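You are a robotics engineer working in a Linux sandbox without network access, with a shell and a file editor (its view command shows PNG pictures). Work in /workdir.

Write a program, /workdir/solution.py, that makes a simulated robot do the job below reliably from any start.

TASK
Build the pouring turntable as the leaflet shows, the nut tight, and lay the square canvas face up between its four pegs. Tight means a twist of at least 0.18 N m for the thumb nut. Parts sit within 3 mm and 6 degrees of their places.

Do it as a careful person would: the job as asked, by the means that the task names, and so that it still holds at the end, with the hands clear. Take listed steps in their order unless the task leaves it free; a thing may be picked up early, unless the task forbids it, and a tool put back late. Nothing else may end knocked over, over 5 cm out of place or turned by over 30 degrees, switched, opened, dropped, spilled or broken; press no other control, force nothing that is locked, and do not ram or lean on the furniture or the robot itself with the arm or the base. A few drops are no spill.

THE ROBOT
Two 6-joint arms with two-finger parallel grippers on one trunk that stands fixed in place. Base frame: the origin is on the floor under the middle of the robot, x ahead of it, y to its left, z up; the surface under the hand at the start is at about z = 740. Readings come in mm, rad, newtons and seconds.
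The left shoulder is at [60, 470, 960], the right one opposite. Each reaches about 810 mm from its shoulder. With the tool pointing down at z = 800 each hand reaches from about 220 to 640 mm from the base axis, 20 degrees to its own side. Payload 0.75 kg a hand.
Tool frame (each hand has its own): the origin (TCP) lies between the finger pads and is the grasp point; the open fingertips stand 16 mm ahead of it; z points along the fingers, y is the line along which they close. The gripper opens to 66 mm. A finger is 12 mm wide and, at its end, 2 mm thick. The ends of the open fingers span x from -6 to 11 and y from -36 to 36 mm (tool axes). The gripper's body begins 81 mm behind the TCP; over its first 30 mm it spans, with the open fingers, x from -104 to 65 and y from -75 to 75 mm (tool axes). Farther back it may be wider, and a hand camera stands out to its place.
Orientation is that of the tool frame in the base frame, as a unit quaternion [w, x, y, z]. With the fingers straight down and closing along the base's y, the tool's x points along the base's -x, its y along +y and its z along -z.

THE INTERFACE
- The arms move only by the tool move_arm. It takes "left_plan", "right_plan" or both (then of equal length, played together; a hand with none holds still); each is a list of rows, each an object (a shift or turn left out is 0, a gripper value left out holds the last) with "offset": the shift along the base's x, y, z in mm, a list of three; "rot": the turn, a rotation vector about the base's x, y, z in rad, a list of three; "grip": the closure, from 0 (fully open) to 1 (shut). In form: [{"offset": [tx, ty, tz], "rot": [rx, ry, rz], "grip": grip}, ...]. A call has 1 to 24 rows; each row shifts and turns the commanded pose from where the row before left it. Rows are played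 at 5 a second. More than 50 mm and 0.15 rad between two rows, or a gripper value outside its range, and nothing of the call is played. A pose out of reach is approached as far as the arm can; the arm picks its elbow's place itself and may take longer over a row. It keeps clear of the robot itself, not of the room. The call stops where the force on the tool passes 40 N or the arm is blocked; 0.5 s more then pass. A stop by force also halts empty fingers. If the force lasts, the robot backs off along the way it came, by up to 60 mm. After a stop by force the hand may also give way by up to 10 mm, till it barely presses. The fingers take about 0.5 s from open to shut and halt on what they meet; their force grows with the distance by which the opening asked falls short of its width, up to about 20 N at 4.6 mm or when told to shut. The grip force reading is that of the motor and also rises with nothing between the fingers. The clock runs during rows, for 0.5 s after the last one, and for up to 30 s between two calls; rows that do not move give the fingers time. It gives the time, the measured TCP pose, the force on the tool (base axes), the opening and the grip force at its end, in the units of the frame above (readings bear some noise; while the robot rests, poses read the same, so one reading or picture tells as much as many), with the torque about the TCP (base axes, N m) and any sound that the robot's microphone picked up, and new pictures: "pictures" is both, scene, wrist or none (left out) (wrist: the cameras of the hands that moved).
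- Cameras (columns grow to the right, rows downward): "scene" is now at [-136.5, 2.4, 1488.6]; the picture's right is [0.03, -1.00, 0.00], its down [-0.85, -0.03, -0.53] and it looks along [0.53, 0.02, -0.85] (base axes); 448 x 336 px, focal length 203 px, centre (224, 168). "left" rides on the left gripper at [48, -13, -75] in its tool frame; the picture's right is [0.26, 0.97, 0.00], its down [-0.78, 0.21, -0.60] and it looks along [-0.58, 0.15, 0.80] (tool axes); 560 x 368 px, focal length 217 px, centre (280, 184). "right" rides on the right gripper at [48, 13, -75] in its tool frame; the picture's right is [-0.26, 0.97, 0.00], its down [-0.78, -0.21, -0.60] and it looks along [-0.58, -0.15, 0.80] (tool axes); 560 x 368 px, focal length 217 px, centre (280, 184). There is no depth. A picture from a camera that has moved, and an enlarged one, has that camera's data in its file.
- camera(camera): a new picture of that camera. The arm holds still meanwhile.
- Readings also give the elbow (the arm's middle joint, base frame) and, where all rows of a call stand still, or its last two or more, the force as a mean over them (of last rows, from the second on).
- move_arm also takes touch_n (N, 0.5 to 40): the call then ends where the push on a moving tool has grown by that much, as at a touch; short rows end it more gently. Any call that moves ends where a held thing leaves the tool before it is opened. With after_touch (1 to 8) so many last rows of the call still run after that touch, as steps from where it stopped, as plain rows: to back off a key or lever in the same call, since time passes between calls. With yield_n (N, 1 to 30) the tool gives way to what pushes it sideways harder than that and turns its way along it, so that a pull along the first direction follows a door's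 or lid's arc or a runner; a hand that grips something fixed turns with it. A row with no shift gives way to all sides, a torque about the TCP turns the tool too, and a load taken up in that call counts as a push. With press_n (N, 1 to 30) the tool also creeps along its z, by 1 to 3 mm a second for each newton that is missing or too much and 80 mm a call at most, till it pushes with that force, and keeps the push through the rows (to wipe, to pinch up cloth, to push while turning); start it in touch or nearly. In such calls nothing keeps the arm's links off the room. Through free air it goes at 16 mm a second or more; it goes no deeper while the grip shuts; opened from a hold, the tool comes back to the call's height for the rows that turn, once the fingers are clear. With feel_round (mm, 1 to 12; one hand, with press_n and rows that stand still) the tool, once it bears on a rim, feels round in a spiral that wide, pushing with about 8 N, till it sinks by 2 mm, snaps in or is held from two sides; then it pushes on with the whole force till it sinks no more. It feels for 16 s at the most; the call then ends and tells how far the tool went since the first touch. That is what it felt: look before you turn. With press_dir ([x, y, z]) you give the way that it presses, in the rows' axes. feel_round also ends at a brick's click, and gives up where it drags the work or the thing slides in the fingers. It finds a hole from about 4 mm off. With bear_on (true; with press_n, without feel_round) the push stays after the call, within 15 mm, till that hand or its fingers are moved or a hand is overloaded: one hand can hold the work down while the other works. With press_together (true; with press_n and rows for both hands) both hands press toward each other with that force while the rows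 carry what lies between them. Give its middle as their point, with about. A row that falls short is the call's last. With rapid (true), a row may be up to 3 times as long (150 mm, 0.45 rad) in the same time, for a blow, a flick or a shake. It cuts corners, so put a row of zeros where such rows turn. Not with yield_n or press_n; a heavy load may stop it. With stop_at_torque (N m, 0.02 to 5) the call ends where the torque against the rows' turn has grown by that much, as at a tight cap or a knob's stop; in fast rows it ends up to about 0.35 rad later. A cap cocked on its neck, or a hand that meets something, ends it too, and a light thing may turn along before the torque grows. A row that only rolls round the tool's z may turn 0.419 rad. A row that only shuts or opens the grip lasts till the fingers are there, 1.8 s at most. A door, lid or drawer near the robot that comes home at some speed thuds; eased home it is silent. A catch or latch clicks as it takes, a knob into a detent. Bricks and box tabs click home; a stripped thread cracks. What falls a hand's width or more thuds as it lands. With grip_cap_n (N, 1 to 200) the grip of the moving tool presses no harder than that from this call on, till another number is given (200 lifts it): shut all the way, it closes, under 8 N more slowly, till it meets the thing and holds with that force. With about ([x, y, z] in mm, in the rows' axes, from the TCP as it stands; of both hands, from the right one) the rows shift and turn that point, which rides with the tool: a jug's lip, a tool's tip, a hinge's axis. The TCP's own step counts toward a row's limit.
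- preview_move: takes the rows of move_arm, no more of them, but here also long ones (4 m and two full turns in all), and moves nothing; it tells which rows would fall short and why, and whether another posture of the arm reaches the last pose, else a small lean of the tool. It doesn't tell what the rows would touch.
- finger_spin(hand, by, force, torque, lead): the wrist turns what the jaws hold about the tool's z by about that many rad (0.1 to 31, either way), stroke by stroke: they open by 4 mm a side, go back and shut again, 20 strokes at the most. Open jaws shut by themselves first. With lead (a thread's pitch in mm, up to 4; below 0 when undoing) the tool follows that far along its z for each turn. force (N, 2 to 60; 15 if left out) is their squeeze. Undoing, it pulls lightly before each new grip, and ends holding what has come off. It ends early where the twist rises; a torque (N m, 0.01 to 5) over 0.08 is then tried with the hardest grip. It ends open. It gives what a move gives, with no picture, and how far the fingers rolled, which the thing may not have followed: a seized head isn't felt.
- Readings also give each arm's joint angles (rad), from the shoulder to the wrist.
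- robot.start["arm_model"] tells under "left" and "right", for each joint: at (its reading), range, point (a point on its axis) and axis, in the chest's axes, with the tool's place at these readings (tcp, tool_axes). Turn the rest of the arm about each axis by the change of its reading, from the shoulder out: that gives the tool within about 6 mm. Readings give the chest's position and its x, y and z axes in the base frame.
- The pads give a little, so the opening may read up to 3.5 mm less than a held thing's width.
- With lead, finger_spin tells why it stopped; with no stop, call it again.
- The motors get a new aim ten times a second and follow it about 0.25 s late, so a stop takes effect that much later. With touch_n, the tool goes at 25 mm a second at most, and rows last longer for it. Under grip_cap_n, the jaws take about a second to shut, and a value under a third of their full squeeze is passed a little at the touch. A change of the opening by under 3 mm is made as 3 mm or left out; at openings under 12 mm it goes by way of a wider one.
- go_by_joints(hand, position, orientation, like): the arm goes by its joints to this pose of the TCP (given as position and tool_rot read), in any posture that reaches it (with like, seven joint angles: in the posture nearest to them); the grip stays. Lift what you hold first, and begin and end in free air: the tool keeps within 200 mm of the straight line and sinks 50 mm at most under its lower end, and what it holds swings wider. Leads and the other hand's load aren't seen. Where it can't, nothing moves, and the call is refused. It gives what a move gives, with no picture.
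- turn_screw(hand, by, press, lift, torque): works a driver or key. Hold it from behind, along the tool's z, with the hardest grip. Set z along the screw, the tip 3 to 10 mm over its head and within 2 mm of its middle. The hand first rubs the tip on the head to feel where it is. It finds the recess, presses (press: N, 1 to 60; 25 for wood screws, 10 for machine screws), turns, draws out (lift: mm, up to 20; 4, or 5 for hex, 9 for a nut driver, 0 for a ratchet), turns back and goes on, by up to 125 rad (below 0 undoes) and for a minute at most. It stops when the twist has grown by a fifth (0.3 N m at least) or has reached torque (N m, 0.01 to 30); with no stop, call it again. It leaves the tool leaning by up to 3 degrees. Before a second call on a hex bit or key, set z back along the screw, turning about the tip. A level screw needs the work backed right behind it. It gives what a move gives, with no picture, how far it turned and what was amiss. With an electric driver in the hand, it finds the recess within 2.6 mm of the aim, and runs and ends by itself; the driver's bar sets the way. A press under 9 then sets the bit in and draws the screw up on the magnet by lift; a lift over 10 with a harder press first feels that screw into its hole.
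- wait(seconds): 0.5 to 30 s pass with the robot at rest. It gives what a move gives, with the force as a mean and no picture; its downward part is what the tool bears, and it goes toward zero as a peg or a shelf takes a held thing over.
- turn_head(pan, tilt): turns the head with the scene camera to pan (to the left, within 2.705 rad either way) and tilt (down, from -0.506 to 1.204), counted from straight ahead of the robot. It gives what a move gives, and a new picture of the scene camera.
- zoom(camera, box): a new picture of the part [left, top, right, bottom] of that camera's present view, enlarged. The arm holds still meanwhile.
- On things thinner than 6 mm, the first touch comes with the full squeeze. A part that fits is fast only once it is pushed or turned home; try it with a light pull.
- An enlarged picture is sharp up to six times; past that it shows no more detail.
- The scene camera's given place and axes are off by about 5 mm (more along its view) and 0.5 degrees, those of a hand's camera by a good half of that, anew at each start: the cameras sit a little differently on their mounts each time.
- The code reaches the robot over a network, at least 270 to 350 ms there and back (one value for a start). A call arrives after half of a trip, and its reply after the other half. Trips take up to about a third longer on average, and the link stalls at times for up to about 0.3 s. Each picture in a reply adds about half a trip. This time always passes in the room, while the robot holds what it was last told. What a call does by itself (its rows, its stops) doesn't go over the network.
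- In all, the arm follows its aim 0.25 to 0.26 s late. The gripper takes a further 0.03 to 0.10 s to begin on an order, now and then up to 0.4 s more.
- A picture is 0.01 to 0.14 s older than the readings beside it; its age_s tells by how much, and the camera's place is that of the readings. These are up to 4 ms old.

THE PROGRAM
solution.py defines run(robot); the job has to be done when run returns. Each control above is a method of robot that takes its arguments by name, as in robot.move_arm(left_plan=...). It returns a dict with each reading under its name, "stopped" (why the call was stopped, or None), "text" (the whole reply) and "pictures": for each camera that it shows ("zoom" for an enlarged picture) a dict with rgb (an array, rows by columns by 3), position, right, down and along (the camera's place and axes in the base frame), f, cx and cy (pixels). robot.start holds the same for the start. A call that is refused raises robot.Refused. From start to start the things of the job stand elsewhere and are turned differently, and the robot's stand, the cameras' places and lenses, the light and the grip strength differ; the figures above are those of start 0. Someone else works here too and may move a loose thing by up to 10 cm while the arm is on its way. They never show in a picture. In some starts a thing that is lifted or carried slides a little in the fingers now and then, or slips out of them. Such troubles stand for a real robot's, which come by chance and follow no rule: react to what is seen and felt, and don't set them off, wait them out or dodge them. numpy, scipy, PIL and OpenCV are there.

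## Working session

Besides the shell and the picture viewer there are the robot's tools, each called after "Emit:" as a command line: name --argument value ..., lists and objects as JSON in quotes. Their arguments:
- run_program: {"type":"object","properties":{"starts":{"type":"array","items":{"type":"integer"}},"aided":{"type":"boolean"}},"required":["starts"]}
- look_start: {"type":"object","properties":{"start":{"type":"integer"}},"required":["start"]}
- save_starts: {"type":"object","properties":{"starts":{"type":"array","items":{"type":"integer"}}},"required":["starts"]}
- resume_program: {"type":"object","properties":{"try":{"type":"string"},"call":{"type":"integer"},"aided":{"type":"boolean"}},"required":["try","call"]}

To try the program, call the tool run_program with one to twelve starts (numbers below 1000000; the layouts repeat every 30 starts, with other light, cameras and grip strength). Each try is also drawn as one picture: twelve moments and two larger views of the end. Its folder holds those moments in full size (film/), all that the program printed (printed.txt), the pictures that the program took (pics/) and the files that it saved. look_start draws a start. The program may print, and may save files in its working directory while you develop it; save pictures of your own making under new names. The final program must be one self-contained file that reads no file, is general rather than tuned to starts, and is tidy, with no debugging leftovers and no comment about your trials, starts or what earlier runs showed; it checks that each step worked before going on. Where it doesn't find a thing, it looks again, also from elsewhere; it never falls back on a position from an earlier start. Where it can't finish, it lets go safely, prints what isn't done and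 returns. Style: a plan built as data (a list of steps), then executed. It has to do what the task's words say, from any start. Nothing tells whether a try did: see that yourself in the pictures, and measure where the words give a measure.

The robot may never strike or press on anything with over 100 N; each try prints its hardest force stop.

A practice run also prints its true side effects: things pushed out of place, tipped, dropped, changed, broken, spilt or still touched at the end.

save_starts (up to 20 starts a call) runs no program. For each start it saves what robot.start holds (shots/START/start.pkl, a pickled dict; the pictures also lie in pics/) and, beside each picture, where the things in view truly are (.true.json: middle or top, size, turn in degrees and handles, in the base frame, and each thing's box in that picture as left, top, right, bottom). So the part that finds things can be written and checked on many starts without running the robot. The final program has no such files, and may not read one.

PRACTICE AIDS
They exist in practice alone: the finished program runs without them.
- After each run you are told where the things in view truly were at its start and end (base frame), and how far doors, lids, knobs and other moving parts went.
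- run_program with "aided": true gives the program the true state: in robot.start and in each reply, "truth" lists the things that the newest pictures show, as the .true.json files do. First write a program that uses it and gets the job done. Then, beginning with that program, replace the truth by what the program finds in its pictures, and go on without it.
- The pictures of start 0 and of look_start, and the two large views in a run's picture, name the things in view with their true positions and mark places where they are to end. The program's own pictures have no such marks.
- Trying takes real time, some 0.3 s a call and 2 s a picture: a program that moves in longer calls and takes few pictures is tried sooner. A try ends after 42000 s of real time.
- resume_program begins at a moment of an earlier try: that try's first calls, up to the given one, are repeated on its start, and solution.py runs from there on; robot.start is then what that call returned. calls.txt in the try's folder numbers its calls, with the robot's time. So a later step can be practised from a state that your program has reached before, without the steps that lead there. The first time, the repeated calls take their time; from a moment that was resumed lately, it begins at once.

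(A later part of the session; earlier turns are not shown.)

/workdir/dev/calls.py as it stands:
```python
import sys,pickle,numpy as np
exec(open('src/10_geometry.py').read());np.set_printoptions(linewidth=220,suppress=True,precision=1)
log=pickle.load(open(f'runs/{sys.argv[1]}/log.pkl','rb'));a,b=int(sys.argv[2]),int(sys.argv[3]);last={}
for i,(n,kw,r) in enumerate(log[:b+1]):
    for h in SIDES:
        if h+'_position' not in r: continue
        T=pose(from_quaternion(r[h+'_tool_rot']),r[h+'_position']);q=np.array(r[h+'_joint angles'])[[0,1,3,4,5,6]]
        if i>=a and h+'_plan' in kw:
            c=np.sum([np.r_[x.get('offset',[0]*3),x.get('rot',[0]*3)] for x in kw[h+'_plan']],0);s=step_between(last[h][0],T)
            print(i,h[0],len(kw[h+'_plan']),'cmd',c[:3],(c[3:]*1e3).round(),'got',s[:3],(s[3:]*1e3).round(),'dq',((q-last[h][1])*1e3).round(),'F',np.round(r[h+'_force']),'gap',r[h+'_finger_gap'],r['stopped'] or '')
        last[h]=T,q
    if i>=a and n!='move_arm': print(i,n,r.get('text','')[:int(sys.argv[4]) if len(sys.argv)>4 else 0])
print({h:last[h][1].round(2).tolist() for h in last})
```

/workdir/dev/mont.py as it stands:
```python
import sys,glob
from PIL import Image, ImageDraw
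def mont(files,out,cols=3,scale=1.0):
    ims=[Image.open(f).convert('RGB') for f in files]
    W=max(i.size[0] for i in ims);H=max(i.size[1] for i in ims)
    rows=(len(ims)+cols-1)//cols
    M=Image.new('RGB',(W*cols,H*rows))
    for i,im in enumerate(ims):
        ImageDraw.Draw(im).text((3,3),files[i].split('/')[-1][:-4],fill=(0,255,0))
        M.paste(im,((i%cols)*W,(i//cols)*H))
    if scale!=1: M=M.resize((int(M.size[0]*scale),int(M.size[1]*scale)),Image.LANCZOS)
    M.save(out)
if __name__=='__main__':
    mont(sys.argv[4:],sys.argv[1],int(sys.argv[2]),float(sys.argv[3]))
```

View /workdir/runs/097_start155/film.png

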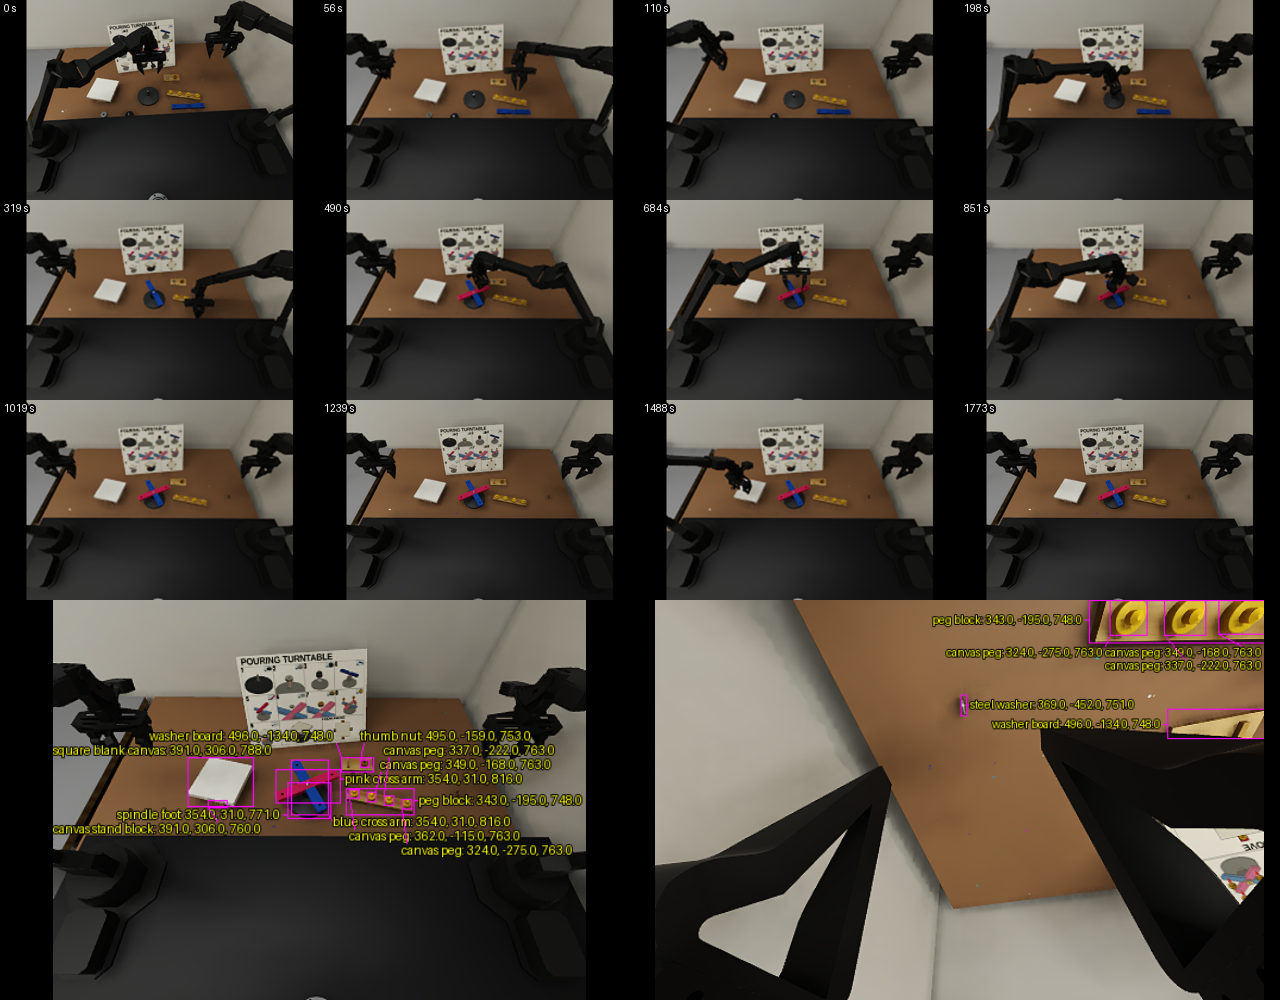

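```bash
cd /workdir && cmp solution.py final_097.py && echo same && wc -l solution.py && ls runs | tail -15 && cat runs/097_start155/printed.txt | head -60
```

```text
same
2853 solution.py
094_start23
094_start24
094_start25
095_start20
096_start14
097_start150
097_start151
097_start152
097_start153
097_start154
097_start155
097_start156
097_start157
097_start158
097_start159
Trying to put the thrust bearing on the spindle: the bearing is not where it should be.
Trying to put the pink arm across it: the pink arm is not where it should be.
Trying to put the washer on the stud: the washer is not where it should be.
Trying to put the washer on the stud: the washer is not in the fingers.
Trying to put the washer on the stud: no washer is to be found.
Trying to put the washer on the stud: no washer is to be found.
Trying to put the washer on the stud: no washer is to be found.
Trying to put the washer on the stud: no washer is to be found.
Trying to put the washer on the stud: no washer is to be found.
Trying to put the washer on the stud: no washer is to be found.
Not done: put the washer on the stud; set the thumb nut on the stud; screw the thumb nut tight; put a peg into the first hole of the blue arm; put a peg into the second hole of the blue arm; put a peg into the first hole of the pink arm; put a peg into the second hole of the pink arm; lay the canvas between the pegs
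```

```bash
cd /workdir && cat src/90_plan.py && cat src/85_skills.py
```

```text
# ---------------------------------------------------------------- the job

@dataclass
class Step:
    """One step of the job; if it places a part, with the part that bears it and its seat there."""
    what: str
    skill: object
    part: str = ""
    base: str = ""
    seat: Seat = None

    def seat_on(self, bench):
        return replace(self.seat, base=bench[self.base])

    def carry_out(self, builder):
        self.skill(builder, *((self.part, self.seat_on(builder.bench)) if self.part else ()))

    def holds(self, bench):
        return not self.part or bench.occupant(self.part, self.seat_on(bench)) is not None


# A push on a cross arm's end tips the hub on its spindle; this is that motion, seen from the end hole.
TIPPING = shift(-70, 0, -21) @ turn_y(0.095) @ shift(70, 0, 21)

HUB_SEAT = Seat(None, shift(z=41), depth=21, home=14)
NUT_SEAT = Seat(None, shift(z=44), depth=7)

PLAN = [
    Step("find the parts", Builder.find_parts),
    Step("put the thrust bearing on the spindle", Builder.mount, "bearing", "foot",
         Seat(None, shift(z=30), depth=32, home=25)),
    Step("put the hub on the spindle", Builder.mount, "hub", "foot", HUB_SEAT),
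    Step("slide the foot within reach of both hands", Builder.slide_foot, "hub", "foot", HUB_SEAT),
    Step("put the blue arm on the stud", Builder.mount, "blue arm", "hub",
         Seat(None, shift(z=28) @ turn_z(0.45), depth=23, home=14, turns=QUARTER_TURNS)),
    Step("put the pink arm across it", Builder.mount, "pink arm", "blue arm",
         Seat(None, turn_z(math.pi / 2), depth=16, home=4, turns=HALF_TURNS)),
    Step("put the washer on the stud", Builder.mount, "washer", "hub",
         Seat(None, shift(z=42), depth=9, home=7, drop=6, leeway=3)),
    Step("set the thumb nut on the stud", Builder.set_on_stud, "nut", "hub", NUT_SEAT),
    Step("screw the thumb nut tight", Builder.tighten, "nut", "hub", NUT_SEAT),
    *[Step(f"put a peg into the {which} hole of the {arm}", Builder.mount, "peg", arm,
           Seat(None, end @ shift(HOLE_REACH, 0, 2), depth=12, home=6.5, slack=1.4, push=18, give=TIPPING))
      for arm in ARMS for which, end in zip(("first", "second"), HALF_TURNS[::-1])],
    Step("lay the canvas between the pegs", Builder.lay_canvas, "canvas", "blue arm",
         Seat(None, shift(z=26), depth=14, turns=QUARTER_TURNS)),
]
TRIES = 8       # for each step


def run(robot):
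    builder, mishaps = Builder(robot), (Trouble, robot.Refused, np.linalg.LinAlgError)
    finished, failures, unsure = set(), [0] * len(PLAN), False
    while pending := [n for n, step in enumerate(PLAN) if n not in finished or not step.holds(builder.bench)]:
        n = pending[0]
        if failures[n] == TRIES:
            with contextlib.suppress(*mishaps):
                builder.clear_hands()
            print("Not done:", "; ".join(PLAN[n].what for n in pending))
            return
        try:
            if unsure:
                dlog('== recover')
                builder.clear_hands(keep=PLAN[n].part if failures[n] < 2 or PLAN[n].part == "canvas" else "")
                builder.find_parts()
                unsure = False
                continue
            dlog('==', PLAN[n].what, PLAN[n].part)
            finished.discard(n)
            PLAN[n].carry_out(builder)
            finished.add(n)
        except mishaps as mishap:
            dlog('!! TROUBLE', mishap)
            print(f"Trying to {PLAN[n].what}: {mishap}.")
            failures[n] += 1
            unsure = True
    print("The turntable is built and the canvas lies on it.")
# ---------------------------------------------------------------- working

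NUT_TORQUE = 0.25                       # N m
STROKES, STROKE = 30, 2.75              # how many at the most; how far the wrist rolls to either side


class Builder:
    """The robot's skills at this bench."""

    def __init__(self, robot):
        self.robot, self.bench = robot, Bench(robot)
        self.world = self.bench.world
        self.threaded = False       # whether the nut's thread has taken on the stud

    # ------------------------------------------------------------ checking

    def see(self, hand, *things, close_up=False, covered=()):
        """Looks at things, twice if need be, and fails if one is not where it should be.

        The hub and the foot, and any hidden part of the turntable, may fail so long as another part is made out.
        Those given as covered may fail if they are mostly hidden.
        """
        for holder in self.bench.hands:
            if holder.held in things:
                self.check_grip(holder)
                pads = inverse(holder.held.local) @ pose(t=PAD)
                self.world.loosen(holder.held, [0.3, 0, 0.3, 0.003, 0.01, 0.003], pads)
        things = covered + things
        wanted = list(dict.fromkeys(one for thing in things for one in (thing.root, thing)))
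        views = []
        for zoomed in (close_up, not close_up):
            matches = self.bench.look(hand, *wanted, close_up=zoomed)
            views.append(self.bench.view)
            made_out = {thing.root for thing, match in matches.items() if match}
            excused = lambda thing: (matches[thing].seen < 0.4 and (thing in covered or thing.root in made_out)
                                     or thing.name in ("hub", "foot") and thing.root in made_out)
            lost = [thing for thing in things if not (matches[thing] or excused(thing))]
            if not lost:
                return matches
        for thing in lost:
            if thing.parent is None or (thing.name in ("peg", "nut") and thing.root is not thing):
                self.bench.decoys.append((thing.name, thing.pose))
                rolled = thing.parent is None and self.bench.stop_rolling(hand, thing)
                self.bench.lose(thing)
                self.bench.discover([] if rolled else views, thing)
        raise Trouble(f"the {lost[0].name} is not where it should be")

    @staticmethod
    def grips(hand):
        return -5 < hand.arm.gap - held_width(hand.held, hand.hold) < 2

    def check_grip(self, hand):
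        if not self.grips(hand):
            raise Trouble(f"the {hand.held.name} is not in the fingers")

    def gauge(self, hand, thing, seat, yaws):
        """How high a thing stands in its seat, by a close look at it; None if it is not there."""
        keyed, middle = bool(thing.shape.period), shift(z=thing.shape.face[2] / 2)
        spread = [0.3, 0.3, 2, 0.02 + 0.05 * keyed, 0.02 + 0.03 * keyed, 0.05 * keyed]
        guesses = [seat.place @ shift(z=z) @ turn_z(yaw) for z in np.arange(0, seat.depth + 2, 3) for yaw in yaws
                   if z > seat.depth - 5 or seat.admits(yaw)]
        doubt = [3, 3, 5, 0.03 + 0.05 * keyed, 0.03 + 0.03 * keyed, 0.1 * keyed]
        self.world.put(thing, seat.base, guesses[0], doubt, middle)
        try:
            self.see(hand, seat.base)
            self.bench.look(hand, thing, close_up=True)
        finally:
            self.bench.forget(thing)
        scores = []
        for guess in guesses:
            self.world.put(thing, seat.base, guess, spread, middle)
            match = self.world.fit(self.bench.view, thing, spread, commit=False)
            scores.append(match.score * bool(match))
        if max(scores) < 0.45:
            dlog('   gauge', thing.name, np.array(scores[:12]), 'NONE', tr(thing.name))
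            self.bench.forget(thing)
            return None
        self.world.put(thing, seat.base, guesses[np.argmax(np.array(scores) > max(scores) - 0.025)], spread, middle)
        self.world.fit(self.bench.view, thing, spread)
        dlog('   gauge', thing.name, np.array(scores[:12]), seat.miss(thing), _err(thing))
        return seat.miss(thing)[2]

    def find_in_seat(self, name, seat):
        """After a mishap: how high a part that was lost, or was let go there, stands in its seat; else None."""
        suspects = [thing for thing in self.bench.all(name) if not thing.known or apart(thing.pose, seat.pose) < 10]
        thing = max(suspects, key=lambda thing: thing.known, default=None)
        if thing is None or any(hand.held for hand in self.bench.hands):
            return None
        self.world.put(thing, seat.base, seat.place, np.zeros(6))
        try:
            hand = self.bench.watch([thing], 110 + thing.shape.radius, self.bench.hands)
        finally:
            self.bench.forget(thing)
        height = self.gauge(hand, thing, seat, np.arange(0, thing.shape.period, 0.1) if thing.shape.period else [0])
        if height is None:
            self.bench.discover([self.bench.view], thing)
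            if thing.known and apart(thing.pose, seat.pose) < 3 and tilt(thing.pose) < 0.2:
                self.world.hand_over(thing, seat.base)
                return seat.miss(thing)[2]
        return height

    # ------------------------------------------------------------ taking and putting

    def approach(self, hand, thing, hold, gap, way=UP):
        """Brings the open hand down to a hold on a thing, by sight."""
        goal = lambda height: pose(t=height * way) @ thing.pose @ hold
        self.bench.make_way(hand)
        self.bench.travel(hand, goal(40), gap)
        self.see(hand, thing)
        hand.hover(goal(32))
        hand.go(goal(11))
        hand.hover(goal(8))
        self.see(hand, covered=(thing,))
        self.bench.suspects.add(thing)
        *aside, sunk = hand.settle(goal(0))
        dlog('   left', np.r_[aside, sunk])
        if math.hypot(*aside) > 3 or sunk < -2.5:
            raise Trouble(f"the {hand.side} hand does not get to the {thing.name}")
        if hand.arm.force[2] > 11:
            hand.arm.relax()

    def slip_in(self, hand, thing, hold, gap):
        """Brings the open hand to a hold on a thing from the side, by sight."""
        goal = lambda distance: backed_off(thing.pose @ hold, distance)
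        self.bench.travel(hand, shift(z=25) @ goal(55), gap)
        self.see(hand, thing)
        hand.go(goal(48))
        hand.hover(goal(42))
        self.see(hand, thing)
        self.bench.suspects.add(thing)
        hand.go(goal(4))
        hand.hover(goal(0))

    def seize(self, move):
        """Grips a thing from above."""
        hand, thing = move.hand, move.thing
        self.approach(hand, thing, move.hold, GRIPS[thing.name].opening, move.way)
        if thing.name == "washer" and not self.bench.is_on_rib(thing.pose):
            hand.touch_down()
        off = apply(inverse(hand.tool.pose), apply(thing.pose @ move.hold, PAD)) - PAD
        self.grasp(move, shift(off[0], 0, off[2]), [0.8, 0.25, 0.6, 0.01, 0.03, 0.01])

    def pick(self, move):
        self.seize(move)
        move.hand.rise(35, move.way)
        self.check_grip(move.hand)

    def grasp(self, move, off, spread, askew=0):
        """Shuts the fingers on a thing; askew is how much wider than itself it may at first hold them."""
        hand, thing = move.hand, move.thing
        hand.set_gap(0)
        if not -5 < hand.arm.gap - held_width(thing, move.hold) < 2 + askew:
            hand.set_gap(max(hand.arm.gap + 10, GRIPS[thing.name].opening))
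            raise Trouble(f"the {thing.name} is not between the fingers")
        hand.held, hand.hold = thing, move.hold
        self.world.put(thing, hand.tool, off @ inverse(move.hold), spread, move.hold @ pose(t=PAD))

    def aim(self, hand, seat):
        """Gives the tool's pose, as a function of the height at which the held thing is over its seat."""
        thing = hand.held
        cost, turn = plan_put(hand, thing, inverse(thing.local), seat, hand.arm.q)
        if math.isinf(cost):
            raise Trouble(f"the {thing.name} cannot be put down as it is held")
        return lambda height: shift(z=height) @ seat.pose @ turn @ inverse(thing.local)

    def lower(self, hand, seat, glide):
        """Lowers the held thing into its seat step by step; False if it meets something on the way.

        glide is the upward force that the arm's friction shows on a free way down.
        """
        offset = lambda: seat.pose[:3, 3] - hand.held.pose[:3, 3]
        heights = [-offset()[2]]
        dlog('   lower', round(glide))
        while heights[-1] > seat.drop + 0.6:
            inside = heights[-1] < seat.depth - 4
            hand.trim(offset() * (0.3 if inside else 0.8), min(heights[-1] - seat.drop + 0.5, 5 if inside else 2.5))
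            heights.append(-offset()[2])
            LOG[-1] += f' | {heights[-1]:.1f} e{np.linalg.norm(offset()[:2]):.1f} F{hand.arm.force[2]:.0f}'
            stuck = lambda steps, progress: len(heights) > steps and heights[-1 - steps] - heights[-1] < progress
            if hand.arm.force[2] > glide + (2 if stuck(1, 0.3) else 4.5) or stuck(5, 2):
                return heights[-1] < seat.home
        return True

    def insert(self, hand, seat, tries=4):
        """Carries the held thing to its seat and lowers it in."""
        thing, goal = hand.held, self.aim(hand, seat)
        both = [thing] if seat.base is None else [seat.base, thing]
        self.bench.make_way(hand)
        self.bench.travel(hand, goal(seat.depth + 30))
        for again in range(tries):
            if again:
                hand.rise(seat.depth + 30 - seat.miss(thing)[2])
            self.see(hand, *both, close_up=True)
            if np.linalg.norm(step_between(hand.tool.pose, goal(0))[3:]) > 0.2:     # it sits askew in the fingers
                dlog('   askew', step_between(hand.tool.pose, goal(0)))
                goal = self.aim(hand, seat)
                self.bench.travel(hand, goal(seat.depth + 30))
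                self.see(hand, *both, close_up=True)
            hand.go(goal(seat.depth + 12))
            glide = max(hand.arm.force[2], 1.0)
            hand.hover(goal(seat.depth + 10))
            self.see(hand, *both, close_up=True)
            hand.settle(goal(seat.depth + 3), 0.6)
            went_in = self.lower(hand, seat, glide)
            if not went_in and seat.base is not None:
                hand.feel_in()
                dlog('   felt', seat.miss(thing))
                went_in = self.lower(hand, seat, glide) or seat.miss(thing)[2] < seat.home + seat.leeway
            self.bench.let_spin(0.02)
            if went_in and seat.push:
                went_in = self.has_entered(hand, seat)
                if went_in and self.push_home(hand, seat, goal(0), seat.push) < 3.5:
                    return
            if went_in:
                self.see(hand, *both)
                *aside, height = seat.miss(thing)
                dlog('   miss', seat.miss(thing))
                caught = height < seat.depth - 1 or seat.base is None
                if height < seat.home + seat.leeway + 0.5 and math.hypot(*aside) < (3 if caught else 1.3):
                    return
        raise Trouble(f"the {thing.name} does not go into its place")

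    def has_entered(self, hand, seat):
        """Whether the held peg has begun to go in, rather than tipped the turntable by standing on the rim."""
        self.world.loosen(self.bench["hub"], [0, 0, 0.5, 0.04, 0.04, 0])
< truncated lines 305-427 >
...   giver.hover(meeting @ inverse(thing.local))
        giver.gripper.makes_way = False
        move = plan_move(self.bench, thing, thing.pose, seat, leans, turns_beside(thing, giver.hold), 2 * BARELY)
        if move is None:
            raise Trouble(f"the {thing.name} cannot be taken over")
        dlog('pass', meeting[:3, 3], giver.arm.q, round(move.cost, 2))
        self.seize(move)
        giver.held = None
        giver.arm.relax()
        giver.set_gap(GRIPS[thing.name].opening)
        giver.go(giver.tool.pose @ shift(z=-45))
        giver.gripper.makes_way = True
        taker.go(shift(0, 110 * taker.sign, 30) @ taker.tool.pose)
        self.bench.make_way(taker)
        self.check_grip(taker)
        return taker

    def lay_flat(self, arm):
        """Lays a cross arm that stands on its edge, or lies awkwardly among things, flat on the bare table; if it can."""
        move = arm.name in ARMS and plan_rescue(self.bench, arm)
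        if not move:
            return False
        hand, hold = move.hand, move.hold
        dlog('rescue', hand.side, round(move.cost, 2), hold[:3, 3], (arm.pose @ hold)[:3, 2], move.way)
        self.approach(hand, arm, hold, GRIPS[arm.name].opening, move.way)
        hand.set_gap(0)     # it rolls till the fingers lie on its faces or on its edges
        roll = wrap(math.pi / 2 * (hand.arm.gap < 21) - math.atan2(hold[2, 1], hold[1, 1]), math.pi)
        dlog('   rolled', hand.arm.gap, roll)
        self.grasp(replace(move, hold=rolled(roll) @ hold), pose(), np.zeros(6), askew=3)
        hand.rise(45, move.way)
        self.set_down(hand)
        self.bench.follow_leads()
        return True

    def drag_out(self, arm, seat):
        """Draws a cross arm that has no room for a grip round it to a better place, if it can."""
        drag = arm.name in ARMS and math.sin(tilt(arm.pose)) < 0.1 and plan_drag(self.bench, arm, seat)
        if not drag:
            return False
        hand, hold, way = drag
        dlog('drag', hand.side, way)
        self.approach(hand, arm, hold, 0)
        start = hand.tool.pose
        hand.nudge((0, 0, -4))
        hand.go(pose(t=way) @ hand.tool.pose, speed=5, **LIGHT_PRESS)
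        hand.arm.relax()
        arm.local = pose(t=(hand.tool.pose[:3, 3] - start[:3, 3]) * (1, 1, 0)) @ arm.local
        self.world.loosen(arm, [4, 4, 0, 0, 0, 0.15])
        hand.rise(45)
        self.see(hand, arm)
        return True

    def relay(self, thing, seat, leans, twice=True):
        """Sets a thing down where it can be gripped anew for its seat, or else for such a place; if it can."""
        useful = []
        for stop in free_seats(self.bench, thing, seat.pose)[:55]:
            if plan_move(self.bench, thing, stop.pose, seat, leans):
                useful.append(stop)
                if move := plan_move(self.bench, thing, thing.pose, stop):
                    dlog('relay', move.hand.side, stop.pose[:2, 3], twice)
                    self.pick(move)
                    self.put(move.hand, stop)
                    return True
        return twice and bool(useful) and self.relay(thing, useful[0], LEANS, twice=False)

    # ------------------------------------------------------------ the steps' skills

    def find_parts(self):
        self.bench.survey()
        if not self.bench["foot"].known:
            raise Trouble("no foot is to be found")

    def mount(self, name, seat):
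        height = self.find_in_seat(name, seat)
        thing = self.bench.occupant(name, seat)
        if height is None:
            self.put(self.take(name, seat), seat)
        elif height > (2 if thing.shape.period else seat.depth - 2):
            self.world.hand_over(thing, None)
            self.put(self.take(name, seat), seat)
        elif height > seat.slack:
            self.press_down(thing, seat)

    def slide_foot(self, name, seat):
        """Slides the foot by its hub to where both hands can work on it."""
        foot, hub = seat.base, self.bench[name]
        for _ in range(3):
            shove = plan_shove(self.bench)
            if shove is None:
                return
            hand, hold, way = shove
            dlog('shove', hand.side, way)
            self.approach(hand, hub, hold, GRIPS[name].opening)
            start = hand.tool.pose
            try:
                hand.set_gap(0)
                hand.haul(pose(t=way) @ start)
            finally:
                hand.arm.relax()
                foot.local = pose(t=(hand.tool.pose[:3, 3] - start[:3, 3]) * (1, 1, 0)) @ foot.local
                self.world.loosen(foot, [4, 4, 0, 0, 0, 0])
                hand.set_gap(GRIPS[name].width)     # the hub, which rides up a little, slides down again
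                hand.arm.relax()
                hand.set_gap(hand.OPEN)
            hand.rise(45)
            self.see(hand, foot, hub)
            self.confirm(hand, hub, seat)

    def set_on_stud(self, name, seat):
        """Sets the nut on the tip of the stud. If it slides down instead of resting on the thread, it is turned over."""
        nut, start = self.bench[name], seat.place @ shift(z=seat.depth - 1)
        height = self.find_in_seat(name, seat)
        for _ in range(3):
            if height is not None and (self.threaded or height > 3.3):
                self.threaded = True
                return
            if height is not None:
                flipped = nut.pose @ shift(z=nut.shape.height) @ turn_y(math.pi)
                self.world.put(nut, None, flipped, [2, 2, 1, 0.01, 0.01, 0])
            self.threaded = False
            hand = self.take(name, seat, UPRIGHT)
            self.insert(hand, Seat(seat.base, start, depth=3, home=2.8, drop=-1), tries=1)
            self.let_go(hand, Seat(seat.base, start))
            hand.rise(35)
            height = self.gauge(hand, nut, seat, [0])
            if height is None:
                raise Trouble("the nut does not stay on the stud")
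        raise Trouble("the nut's thread does not take")

    def tighten(self, name, seat):
        """Screws the nut tight with one hand, while the other keeps the turntable still."""
        nut = self.bench[name]
        move, (arm, hold) = plan_tightening(self.bench)
        hand, helper = move.hand, self.bench.other(move.hand)
        dlog('tighten', hand.side, round(move.cost, 2))
        self.approach(helper, arm, hold, BRACE_GAP)
        helper.set_gap(GRIPS[arm.name].width + 8)
        helper.gripper.makes_way = False
        self.approach(hand, nut, move.hold, GRIPS[name].opening)
        twist = self.spin_tight(hand, nut, seat)
        hand.rise(35)
        if not self.is_down(hand, nut, seat):
            raise Trouble("the nut is not right down")
        print(f"The nut is tight at {twist:.2f} N m.")
        helper.gripper.makes_way = True
        helper.arm.relax()
        helper.set_gap(BRACE_GAP)
        self.bench.park(hand)
        helper.rise(40)
        self.bench.level_turntable()
        arms = [self.bench[name] for name in ARMS]
        self.see(self.bench.watch(arms, 220, [helper]), *arms)
        self.bench.park(helper)

    def spin_tight(self, hand, nut, seat):
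        """Turns the nut stroke by stroke till it takes the full twist; gives that twist."""
        (_, hold), = holds(nut, UPRIGHT)
        frictions = []
        for _ in range(STROKES):
            if seat.miss(hand.tool)[2] < 21:
                hand.rise(6)
            hand.roll(-STROKE)
            frictions.append(abs(hand.arm.twist))
            self.see(hand, nut, close_up=True)
            dlog('   nut', seat.miss(nut), tr('nut', 'hub', 'blue arm'), 'tool', seat.miss(hand.tool), 'friction %.2f' % frictions[-1])
            goal = pose(t=nut.pose[:3, 3]) @ turn_z(heading(hand.tool.pose @ inverse(hold))) @ hold
            hand.hover(shift(z=np.clip(hand.tool.pose[2, 3] - goal[2, 3], 1, 10)) @ goal, 2)
            hand.settle(goal, 0.6)
            height = seat.miss(nut)[2]
            twist = self.stroke(hand, height > 3, min(np.median(frictions), 0.2))
            hand.arm.relax()
            hand.set_gap(GRIPS["nut"].opening + 4)
            self.world.put(nut, seat.base, seat.place @ shift(z=max(0, height - 0.4)), [0.2, 0.2, 1, 0.005, 0.005, 0])
            self.bench.let_spin(0.05)
            if twist >= NUT_TORQUE:
                return twist
        raise Trouble("the nut does not get tight")

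    @staticmethod
    def stroke(hand, runs_free, friction):
        """Grips the nut and turns it till the wrist is at its end or the nut is tight.

        A nut that runs free is turned in one go and kept down on its thread, else part by part.
        Gives the lesser of the last two twists that the wrist bore beyond its own friction.
        """
        hand.set_gap(0)
        twists, part, options = [0, 0], *((2 * STROKE, LIGHT_PRESS) if runs_free else (0.42, {}))
        dlog('   stroke', hand.arm.gap, 'tool', hand.tool.pose[:3, 3])
        while hand.arm.gap > GRIPS["nut"].width - 5:
            if hand.arm.q[5] > STROKE - 0.1 or min(twists[-2:]) >= NUT_TORQUE:
                return min(twists[-2:])
            if hand.roll(min(STROKE, hand.arm.q[5] + (0.14 if twists[-1] > 0.6 * NUT_TORQUE else part)), **options):
                break
            twists.append(hand.arm.twist - friction)
            LOG[-1] += f' | {twists[-1]:.2f} g{hand.arm.gap} z{hand.tool.pose[2,3]:.1f}'
        raise Trouble("the nut is not between the fingers")

    def take_canvas(self, seat):
        """Slips a hand over the canvas's edge and lifts it, with the other hand ready to watch its seat."""
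        canvas = self.bench["canvas"]
        move, start = plan_canvas_move(self.bench, seat)
        hand = move.hand
        dlog('canvas', hand.side, round(move.cost, 2), start[:3, 3], start[:3, 2])
        self.slip_in(hand, canvas, start, hand.OPEN)
        level = shift(z=CANVAS_LIFT) @ canvas.pose @ move.hold
        self.bench.canvas_way = level, canvas.pose @ start
        self.grasp(move, np.eye(4), [3, 0.5, 4, 0.04, 0.06, 0.04], askew=15)
        hand.go(level, speed=6)
        self.check_grip(hand)
        return hand

    def lay_canvas(self, name, seat):
        """Lowers the canvas between the pegs, as seen by both hands' cameras, and draws the hand out from under it."""
        canvas, pegs = self.bench[name], self.bench.all("peg")
        height = self.find_in_seat(name, seat)
        if height is not None and height < 2 and seat.twist(canvas) < 0.07:
            return
        if height is not None:
            self.world.hand_over(canvas, None)
        if not canvas.known:
            raise Trouble("no canvas is to be found")
        hand = next((hand for hand in self.bench.hands if hand.held), None) or plan_canvas_move(self.bench, seat)[0].hand
        watcher = self.bench.watch(pegs, 250, [self.bench.other(hand)])
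        watcher.gripper.makes_way = False
        self.see(watcher, seat.base, *pegs, close_up=True)
        if not hand.held:
            hand = self.take_canvas(seat)
        goal = self.aim(hand, seat)
        self.bench.travel(hand, goal(seat.depth + 25))
        for height in (seat.depth + 20, seat.depth + 6, seat.depth + 4, 8, 2):
            self.see(watcher, canvas, close_up=True, covered=(seat.base,))
            self.see(hand, canvas, covered=(seat.base,))
            dlog('   canvas', seat.miss(canvas), round(tilt(canvas.pose), 3), round(seat.twist(canvas), 3), hand.arm.force, tr('canvas'))
            hand.hover(goal(height), 1.5)
        hand.nudge((0, 0, -3))
        self.see(watcher, canvas, close_up=True, covered=(seat.base,))
        dlog('   canvas', seat.miss(canvas), round(tilt(canvas.pose), 3), round(seat.twist(canvas), 3), hand.arm.force, tr('canvas'))
        self.let_go(hand, seat)
        self.world.loosen(canvas, [1, 1, 0, 0.01, 0.01, 0.02])
        hand.go(backed_off(hand.tool.pose, 50))
        self.bench.park(hand)
        if not self.is_down(watcher, canvas, seat) or seat.twist(canvas) > 0.07:
            raise Trouble("the canvas is not right down")
        dlog('   canvas', seat.miss(canvas), round(tilt(canvas.pose), 3), round(seat.twist(canvas), 3), tr('canvas'))
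        watcher.gripper.makes_way = True
        self.bench.park(watcher)

    # ------------------------------------------------------------ after a mishap

    def set_down(self, hand):
        """Puts the part that a hand holds on the bare table, by touch."""
        thing = hand.held
        self.world.put(thing, hand.tool, inverse(hand.hold), np.zeros(6))
        stops, rest = free_seats(self.bench, thing, hand.tool.pose), resting_pose(thing, hand.hold)
        if tilt(rest) > 0.1:
            stops = [Seat(None, stop.place @ turn @ rest, turns=[pose()]) for stop in stops for turn in HALF_TURNS]
        stop = next((stop for stop in stops if plan_put(hand, thing, inverse(thing.local), stop)[0] < BARELY), None)
        if stop is None:
            raise Trouble(f"there is no place to put the {thing.name} down")
        goal = self.aim(hand, stop)
        self.bench.travel(hand, goal(70))
        hand.go(goal(20 + 0.3 * thing.shape.radius))
        self.lower(hand, stop, max(hand.arm.force[2], 1.0))
        self.let_go(hand, stop)
        hand.withdraw()
        self.bench.lose(thing)

    def put_canvas_back(self, hand):
        """Takes the canvas back by the way it came."""
        level, start = self.bench.canvas_way
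        self.bench.travel(hand, level)
        hand.go(start, speed=6)
        hand.arm.relax()
        hand.set_gap(hand.OPEN)
        self.bench.lose(hand.held)
        hand.held = None
        hand.go(backed_off(start, 55))

    def is_caught(self, thing):
        """Whether this is the nut on its stud or a peg in its hole, so that lifting it might lift the turntable."""
        x, y, z = apply(inverse(self.bench["hub"].pose), thing.pose[:3, 3])
        return (thing.name == "nut" and math.hypot(x, y) < 4 and z < SHAPES["hub"].height + 3.5
                or thing.name == "peg" and abs(math.hypot(x, y) - HOLE_REACH) < 7 and 15 < z < 36)

    def clear_hands(self, keep=""):
        """Takes both hands out of the work. They put down what they hold, unless it is the part to keep."""
        for hand in self.bench.hands:
            hand.mishaps.append(hand.tool.pose)
            hand.arm.relax()
            if hand.held and (hand.arm.gap < 3 or self.is_caught(hand.held)):
                self.bench.lose(hand.held)
                hand.held = None
            if not hand.held and hand.squeezing and hand.arm.gap >= 3:
                hand.set_gap(hand.arm.gap + 15)
            hand.withdraw()
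            hand.gripper.makes_way = True
        self.bench.level_turntable()
        for hand in self.bench.hands:
            if hand.held and not (hand.held.name == keep and self.grips(hand)):
                self.bench.make_way(hand)
                (self.put_canvas_back if hand.held.name == "canvas" else self.set_down)(hand)
        self.bench.park_both()
```

```bash
cd /workdir && ls runs/097_start155 && ls runs/097_start155/pics | grep png | sed -n '20,80p' | tr '\n' ' ' && python3 dev/calls.py 097_start155 270 360 2>&1 | cut -c1-220 | head -100
```

```text
calls.txt
film
film.png
pics
printed.txt
solution.py
068_zoom.png 069_zoom.png 070_zoom.png 074_zoom.png 080_zoom.png 100_left.png 107_left.png 108_zoom.png 113_left.png 114_zoom.png 119_left.png 122_left.png 131_zoom.png 134_zoom.png 149_left.png 153_left.png 154_zoom.png 159_right.png 165_right.png 173_zoom.png 177_zoom.png 194_right.png 201_right.png 202_zoom.png 207_right.png 208_zoom.png 211_right.png 212_zoom.png 218_scene.png 219_zoom.png 220_zoom.png 221_zoom.png 225_right.png 226_zoom.png 232_right.png 235_right.png 250_right.png 253_right.png 257_right.png 265_zoom.png 271_zoom.png 288_zoom.png 290_zoom.png 304_zoom.png 307_zoom.png 319_right.png 324_right.png 325_zoom.png 328_right.png 333_right.png 340_zoom.png 343_zoom.png 352_right.png 353_zoom.png 360_scene.png 361_zoom.png 362_zoom.png 363_zoom.png 371_scene.png 372_zoom.png 373_zoom.png Traceback (most recent call last):
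  File "/workdir/dev/calls.py", line 3, in <module>
    log=pickle.load(open(f'runs/{sys.argv[1]}/log.pkl','rb'));a,b=int(sys.argv[2]),int(sys.argv[3]);last={}
                    ~~~~^^^^^^^^^^^^^^^^^^^^^^^^^^^^^^^^^^^^
FileNotFoundError: [Errno 2] No such file or directory: 'runs/097_start155/log.pkl'
```

```bash
cd /workdir && sed -n 225,345p src/85_skills.py
```

```text
        self.world.loosen(self.bench["hub"], [0, 0, 0.5, 0.04, 0.04, 0])
        try:
            self.see(hand, seat.base, hand.held)
            dlog('   entered', seat.miss(hand.held), 'tilt %.2f rotor %.3f' % (tilt(inverse(seat.pose) @ hand.held.pose), tilt(seat.pose)))
            return seat.miss(hand.held)[2] < seat.depth - 2.5 and tilt(inverse(seat.pose) @ hand.held.pose) < 0.2
        finally:
            self.bench.level_turntable()

    def push_home(self, hand, seat, goal, force):
        """Pushes a part into a tight seat, following the seat as it gives; gives how far it stays out."""
        given = seat.pose @ seat.give
        short = hand.push(given @ inverse(seat.pose) @ goal, -force * given[:3, 2])
        self.bench.level_turntable()
        return short

    def seat_in(self, thing, seat):
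        """Takes a thing to be right in its seat, turned as it is."""
        keyed = bool(thing.shape.period)
        turn = turn_z(keyed * heading(inverse(seat.pose) @ thing.pose))
        if seat.base is None:
            self.world.put(thing, None, shift(*seat.miss(thing)[:2] @ seat.place[:2, :2].T) @ seat.place @ turn,
                           [3, 3, 0.3, 0.003, 0.003, 0.03 * keyed])
        else:
            self.world.put(thing, seat.base, seat.place @ turn, [0.2, 0.2, 2, 0.004, 0.004, 0.02 * keyed])

    def let_go(self, hand, seat):
        thing = hand.held
        hand.arm.relax()
        hand.set_gap(held_width(thing, hand.hold) + PLAY_IN_GRIP)
        hand.held = None
        self.seat_in(thing, seat)

    def is_down(self, hand, thing, seat, slack=2.0):
        """Whether a part lies right down in its seat."""
        height = self.gauge(hand, thing, seat, [heading(inverse(seat.pose) @ thing.pose) * bool(thing.shape.period)])
        if height is not None and height < slack:
            self.world.pin(thing, 2, seat.place[2, 3], 0.15)
            return True
        return False

    def put(self, hand, seat):
        """Puts the held thing into its seat, and checks from above that it lies there."""
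        thing = hand.held
        self.insert(hand, seat)
        self.let_go(hand, seat)
        hand.rise(seat.depth + 25)
        if seat.base is None:
            self.see(hand, thing)
        else:
            self.confirm(hand, thing, seat)

    def confirm(self, hand, thing, seat):
        """Makes sure that a part lies right down in its seat."""
        if not self.is_down(hand, thing, seat, seat.slack):
            height = self.find_in_seat(thing.name, seat)
            if height is None or height > seat.depth - 2:
                raise Trouble(f"the {thing.name} did not stay in its place")
            if height > seat.slack:
                self.press_down(self.bench.occupant(thing.name, seat), seat)

    def press_down(self, thing, seat):
        """Pushes down a part that hangs in its seat, with a fingertip on either side of its middle."""
        dlog('press down')
        self.seat_in(thing, seat)
        hand, hold = plan_press(self.bench, thing, seat)
        self.approach(hand, seat.base, seat.place @ shift(z=seat.depth + 4) @ hold, PRESS_GAP)
        if seat.push:
            self.push_home(hand, seat, seat.pose @ hold, 1.3 * seat.push)
        else:
            hand.feel_in()
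            self.bench.let_spin(0.05)
        hand.rise(seat.depth + 25)
        hand.set_gap(40)
        if not self.is_down(hand, thing, seat):
            raise Trouble(f"the {thing.name} is not right down")

    def take(self, name, seat, leans=LEANS):
        """Gets a thing of this name into a hand so that it can go into its seat; gives that hand."""
        hand = next((hand for hand in self.bench.hands if hand.held), None) or self.take_up(name, seat, leans)
        if hand.held.name != name:
            raise Trouble(f"the {hand.side} hand still holds the {hand.held.name}")
        return self.pass_over(hand, seat, leans) if lean_of(hand.hold) > 1 else hand

    def take_up(self, name, seat, leans):
        """Lifts the loose thing of this name that is easiest to bring to the seat; gives the hand."""
        examined, limit = [], BARELY
        for _ in range(6):
            loose = [thing for thing in self.bench.all(name) if thing.known and thing.parent is None]
            if not loose:
                raise Trouble(f"no {name} is to be found")
            loose = list(filter(self.bench.is_on_turntable, loose)) or loose
            moves = [plan_move(self.bench, thing, thing.pose, seat, leans, limit=limit) for thing in loose]
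            move = min(filter(None, moves), key=lambda move: move.cost + 3 * tilt(move.thing.pose), default=None)
            thing = move.thing if move else loose[0]
            may_be_tipped = name in TOPPLERS and not self.bench.in_block(thing) or self.bench.doubted.get(thing)
            if (may_be_tipped or not move and name in SMALL_PARTS) and thing not in examined:
                examined.append(thing)
                self.bench.examine(thing)
                continue
            if not move and tilt(thing.pose) > 0.4:
                move = plan_righting(self.bench, thing, seat, leans)
            if move:
                dlog('move', name, move.hand.side, round(move.cost, 2), 'lean', round(lean_of(move.hold), 2))
                self.pick(move)
                return move.hand
            if limit > BARELY:
                break
            if not (self.drag_out(thing, seat) or self.relay(thing, seat, leans) or self.lay_flat(thing)):
                limit = 3 * BARELY
        if self.bench.doubted.get(thing):
            self.bench.decoys.append((name, thing.pose))
            self.bench.forget(thing)
        raise Trouble(f"the {name} cannot be brought to its place")

    def pass_over(self, giver, seat, leans):
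        """Holds a tipped part upright for the other hand, which takes it from above; gives that hand."""
        thing, taker = giver.held, self.bench.other(giver)
        _, meeting = plan_meeting(self.bench, giver, thing, giver.hold, seat, leans)
        if meeting is None:
            raise Trouble(f"the {thing.name} cannot be passed to the other hand")
        self.see(giver, thing)
```

```bash
cd /workdir && sed -n 1,5p runs/097_start155/calls.txt | cut -c1-250; sed -n 300,356p runs/097_start155/calls.txt | cut -c1-200; cd runs/097_start155/pics; python3 /workdir/dev/mont.py /tmp/m1.png 4 0.7 253_right.png 257_right.png 265_zoom.png 271_zoom.png 288_zoom.png 290_zoom.png 304_zoom.png 307_zoom.png 319_right.png 324_right.png 325_zoom.png 328_right.png 333_right.png 340_zoom.png 343_zoom.png 352_right.png
```

```text
1 4.7 s move_arm
2 7.8 s move_arm
3 9.2 s turn_head
4 9.7 s zoom
5 10.2 s zoom
300 514.7 s move_arm
301 515.1 s zoom
302 516.8 s move_arm
303 517.2 s zoom
304 518.5 s move_arm
305 519.6 s move_arm
306 520.6 s move_arm
307 521.7 s move_arm
308 522.7 s move_arm
309 523.8 s move_arm
310 538.8 s move_arm
311 539.8 s move_arm
312 540.2 s camera
313 540.8 s zoom
314 542.2 s move_arm
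315 543.2 s move_arm
316 544.5 s move_arm
317 547.0 s move_arm
318 552.3 s move_arm
319 553.6 s turn_head
320 554.1 s zoom
321 554.6 s zoom
322 555.2 s zoom
323 561.2 s move_arm
324 562.2 s move_arm
325 563.3 s move_arm
326 564.3 s move_arm
327 565.5 s move_arm
328 567.7 s move_arm
329 572.8 s move_arm
330 574.1 s turn_head
331 574.6 s zoom
332 575.2 s zoom
333 575.7 s zoom
334 581.6 s move_arm
335 586.7 s move_arm
336 587.0 s camera
337 587.6 s zoom
338 594.3 s move_arm
339 594.6 s camera
340 595.2 s zoom
341 601.0 s move_arm
342 601.3 s camera
343 601.9 s zoom
344 609.4 s move_arm
345 609.7 s camera
346 610.4 s zoom
347 616.6 s move_arm
348 617.0 s camera
349 617.5 s zoom
350 623.3 s move_arm
351 623.7 s camera
352 624.2 s zoom
353 631.6 s move_arm
354 631.9 s camera
355 632.5 s zoom
356 639.6 s move_arm
```

View /tmp/m1.png

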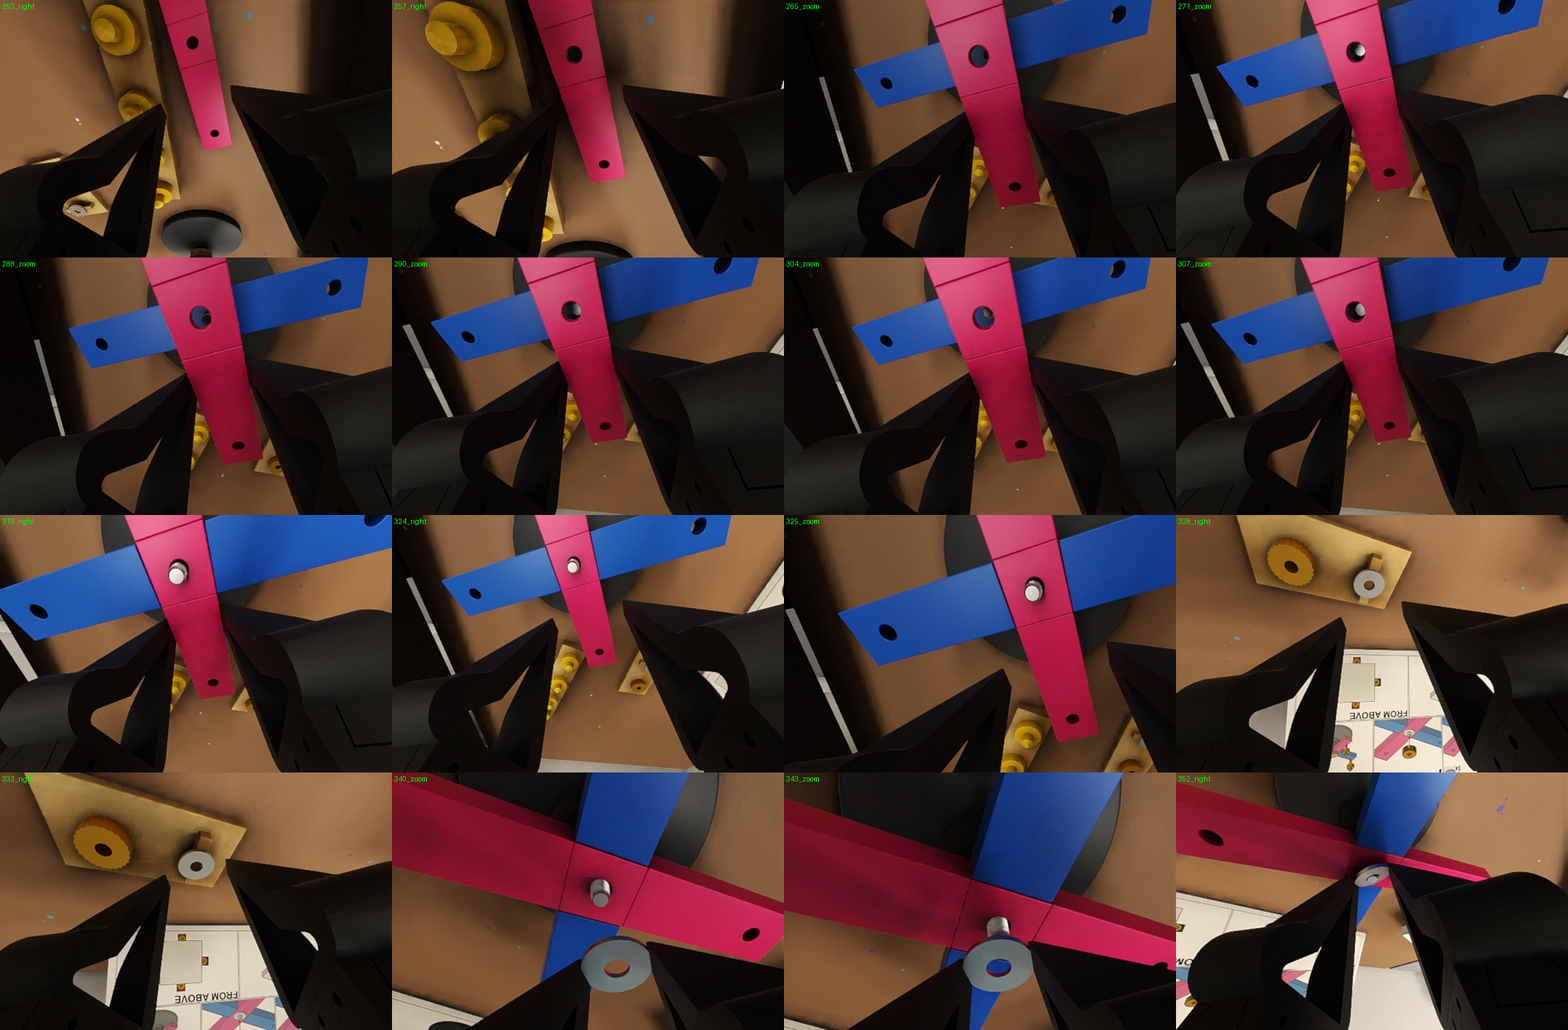

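```bash
cd /workdir/runs/097_start155/pics; ls | grep png | sed -n '80,100p' | tr '\n' ' '; python3 /workdir/dev/mont.py /tmp/m1.png 3 0.95 340_zoom.png 343_zoom.png 352_right.png 353_zoom.png 360_scene.png 361_zoom.png 362_zoom.png 371_scene.png 372_zoom.png
```

```text
373_zoom.png 374_zoom.png 377_left.png 378_zoom.png 380_left.png 381_zoom.png 383_left.png 384_zoom.png 387_left.png 388_zoom.png 390_left.png 391_zoom.png 393_left.png 394_zoom.png 396_left.png 397_zoom.png 399_left.png 400_zoom.png 403_left.png 405_left.png 406_zoom.png 
```

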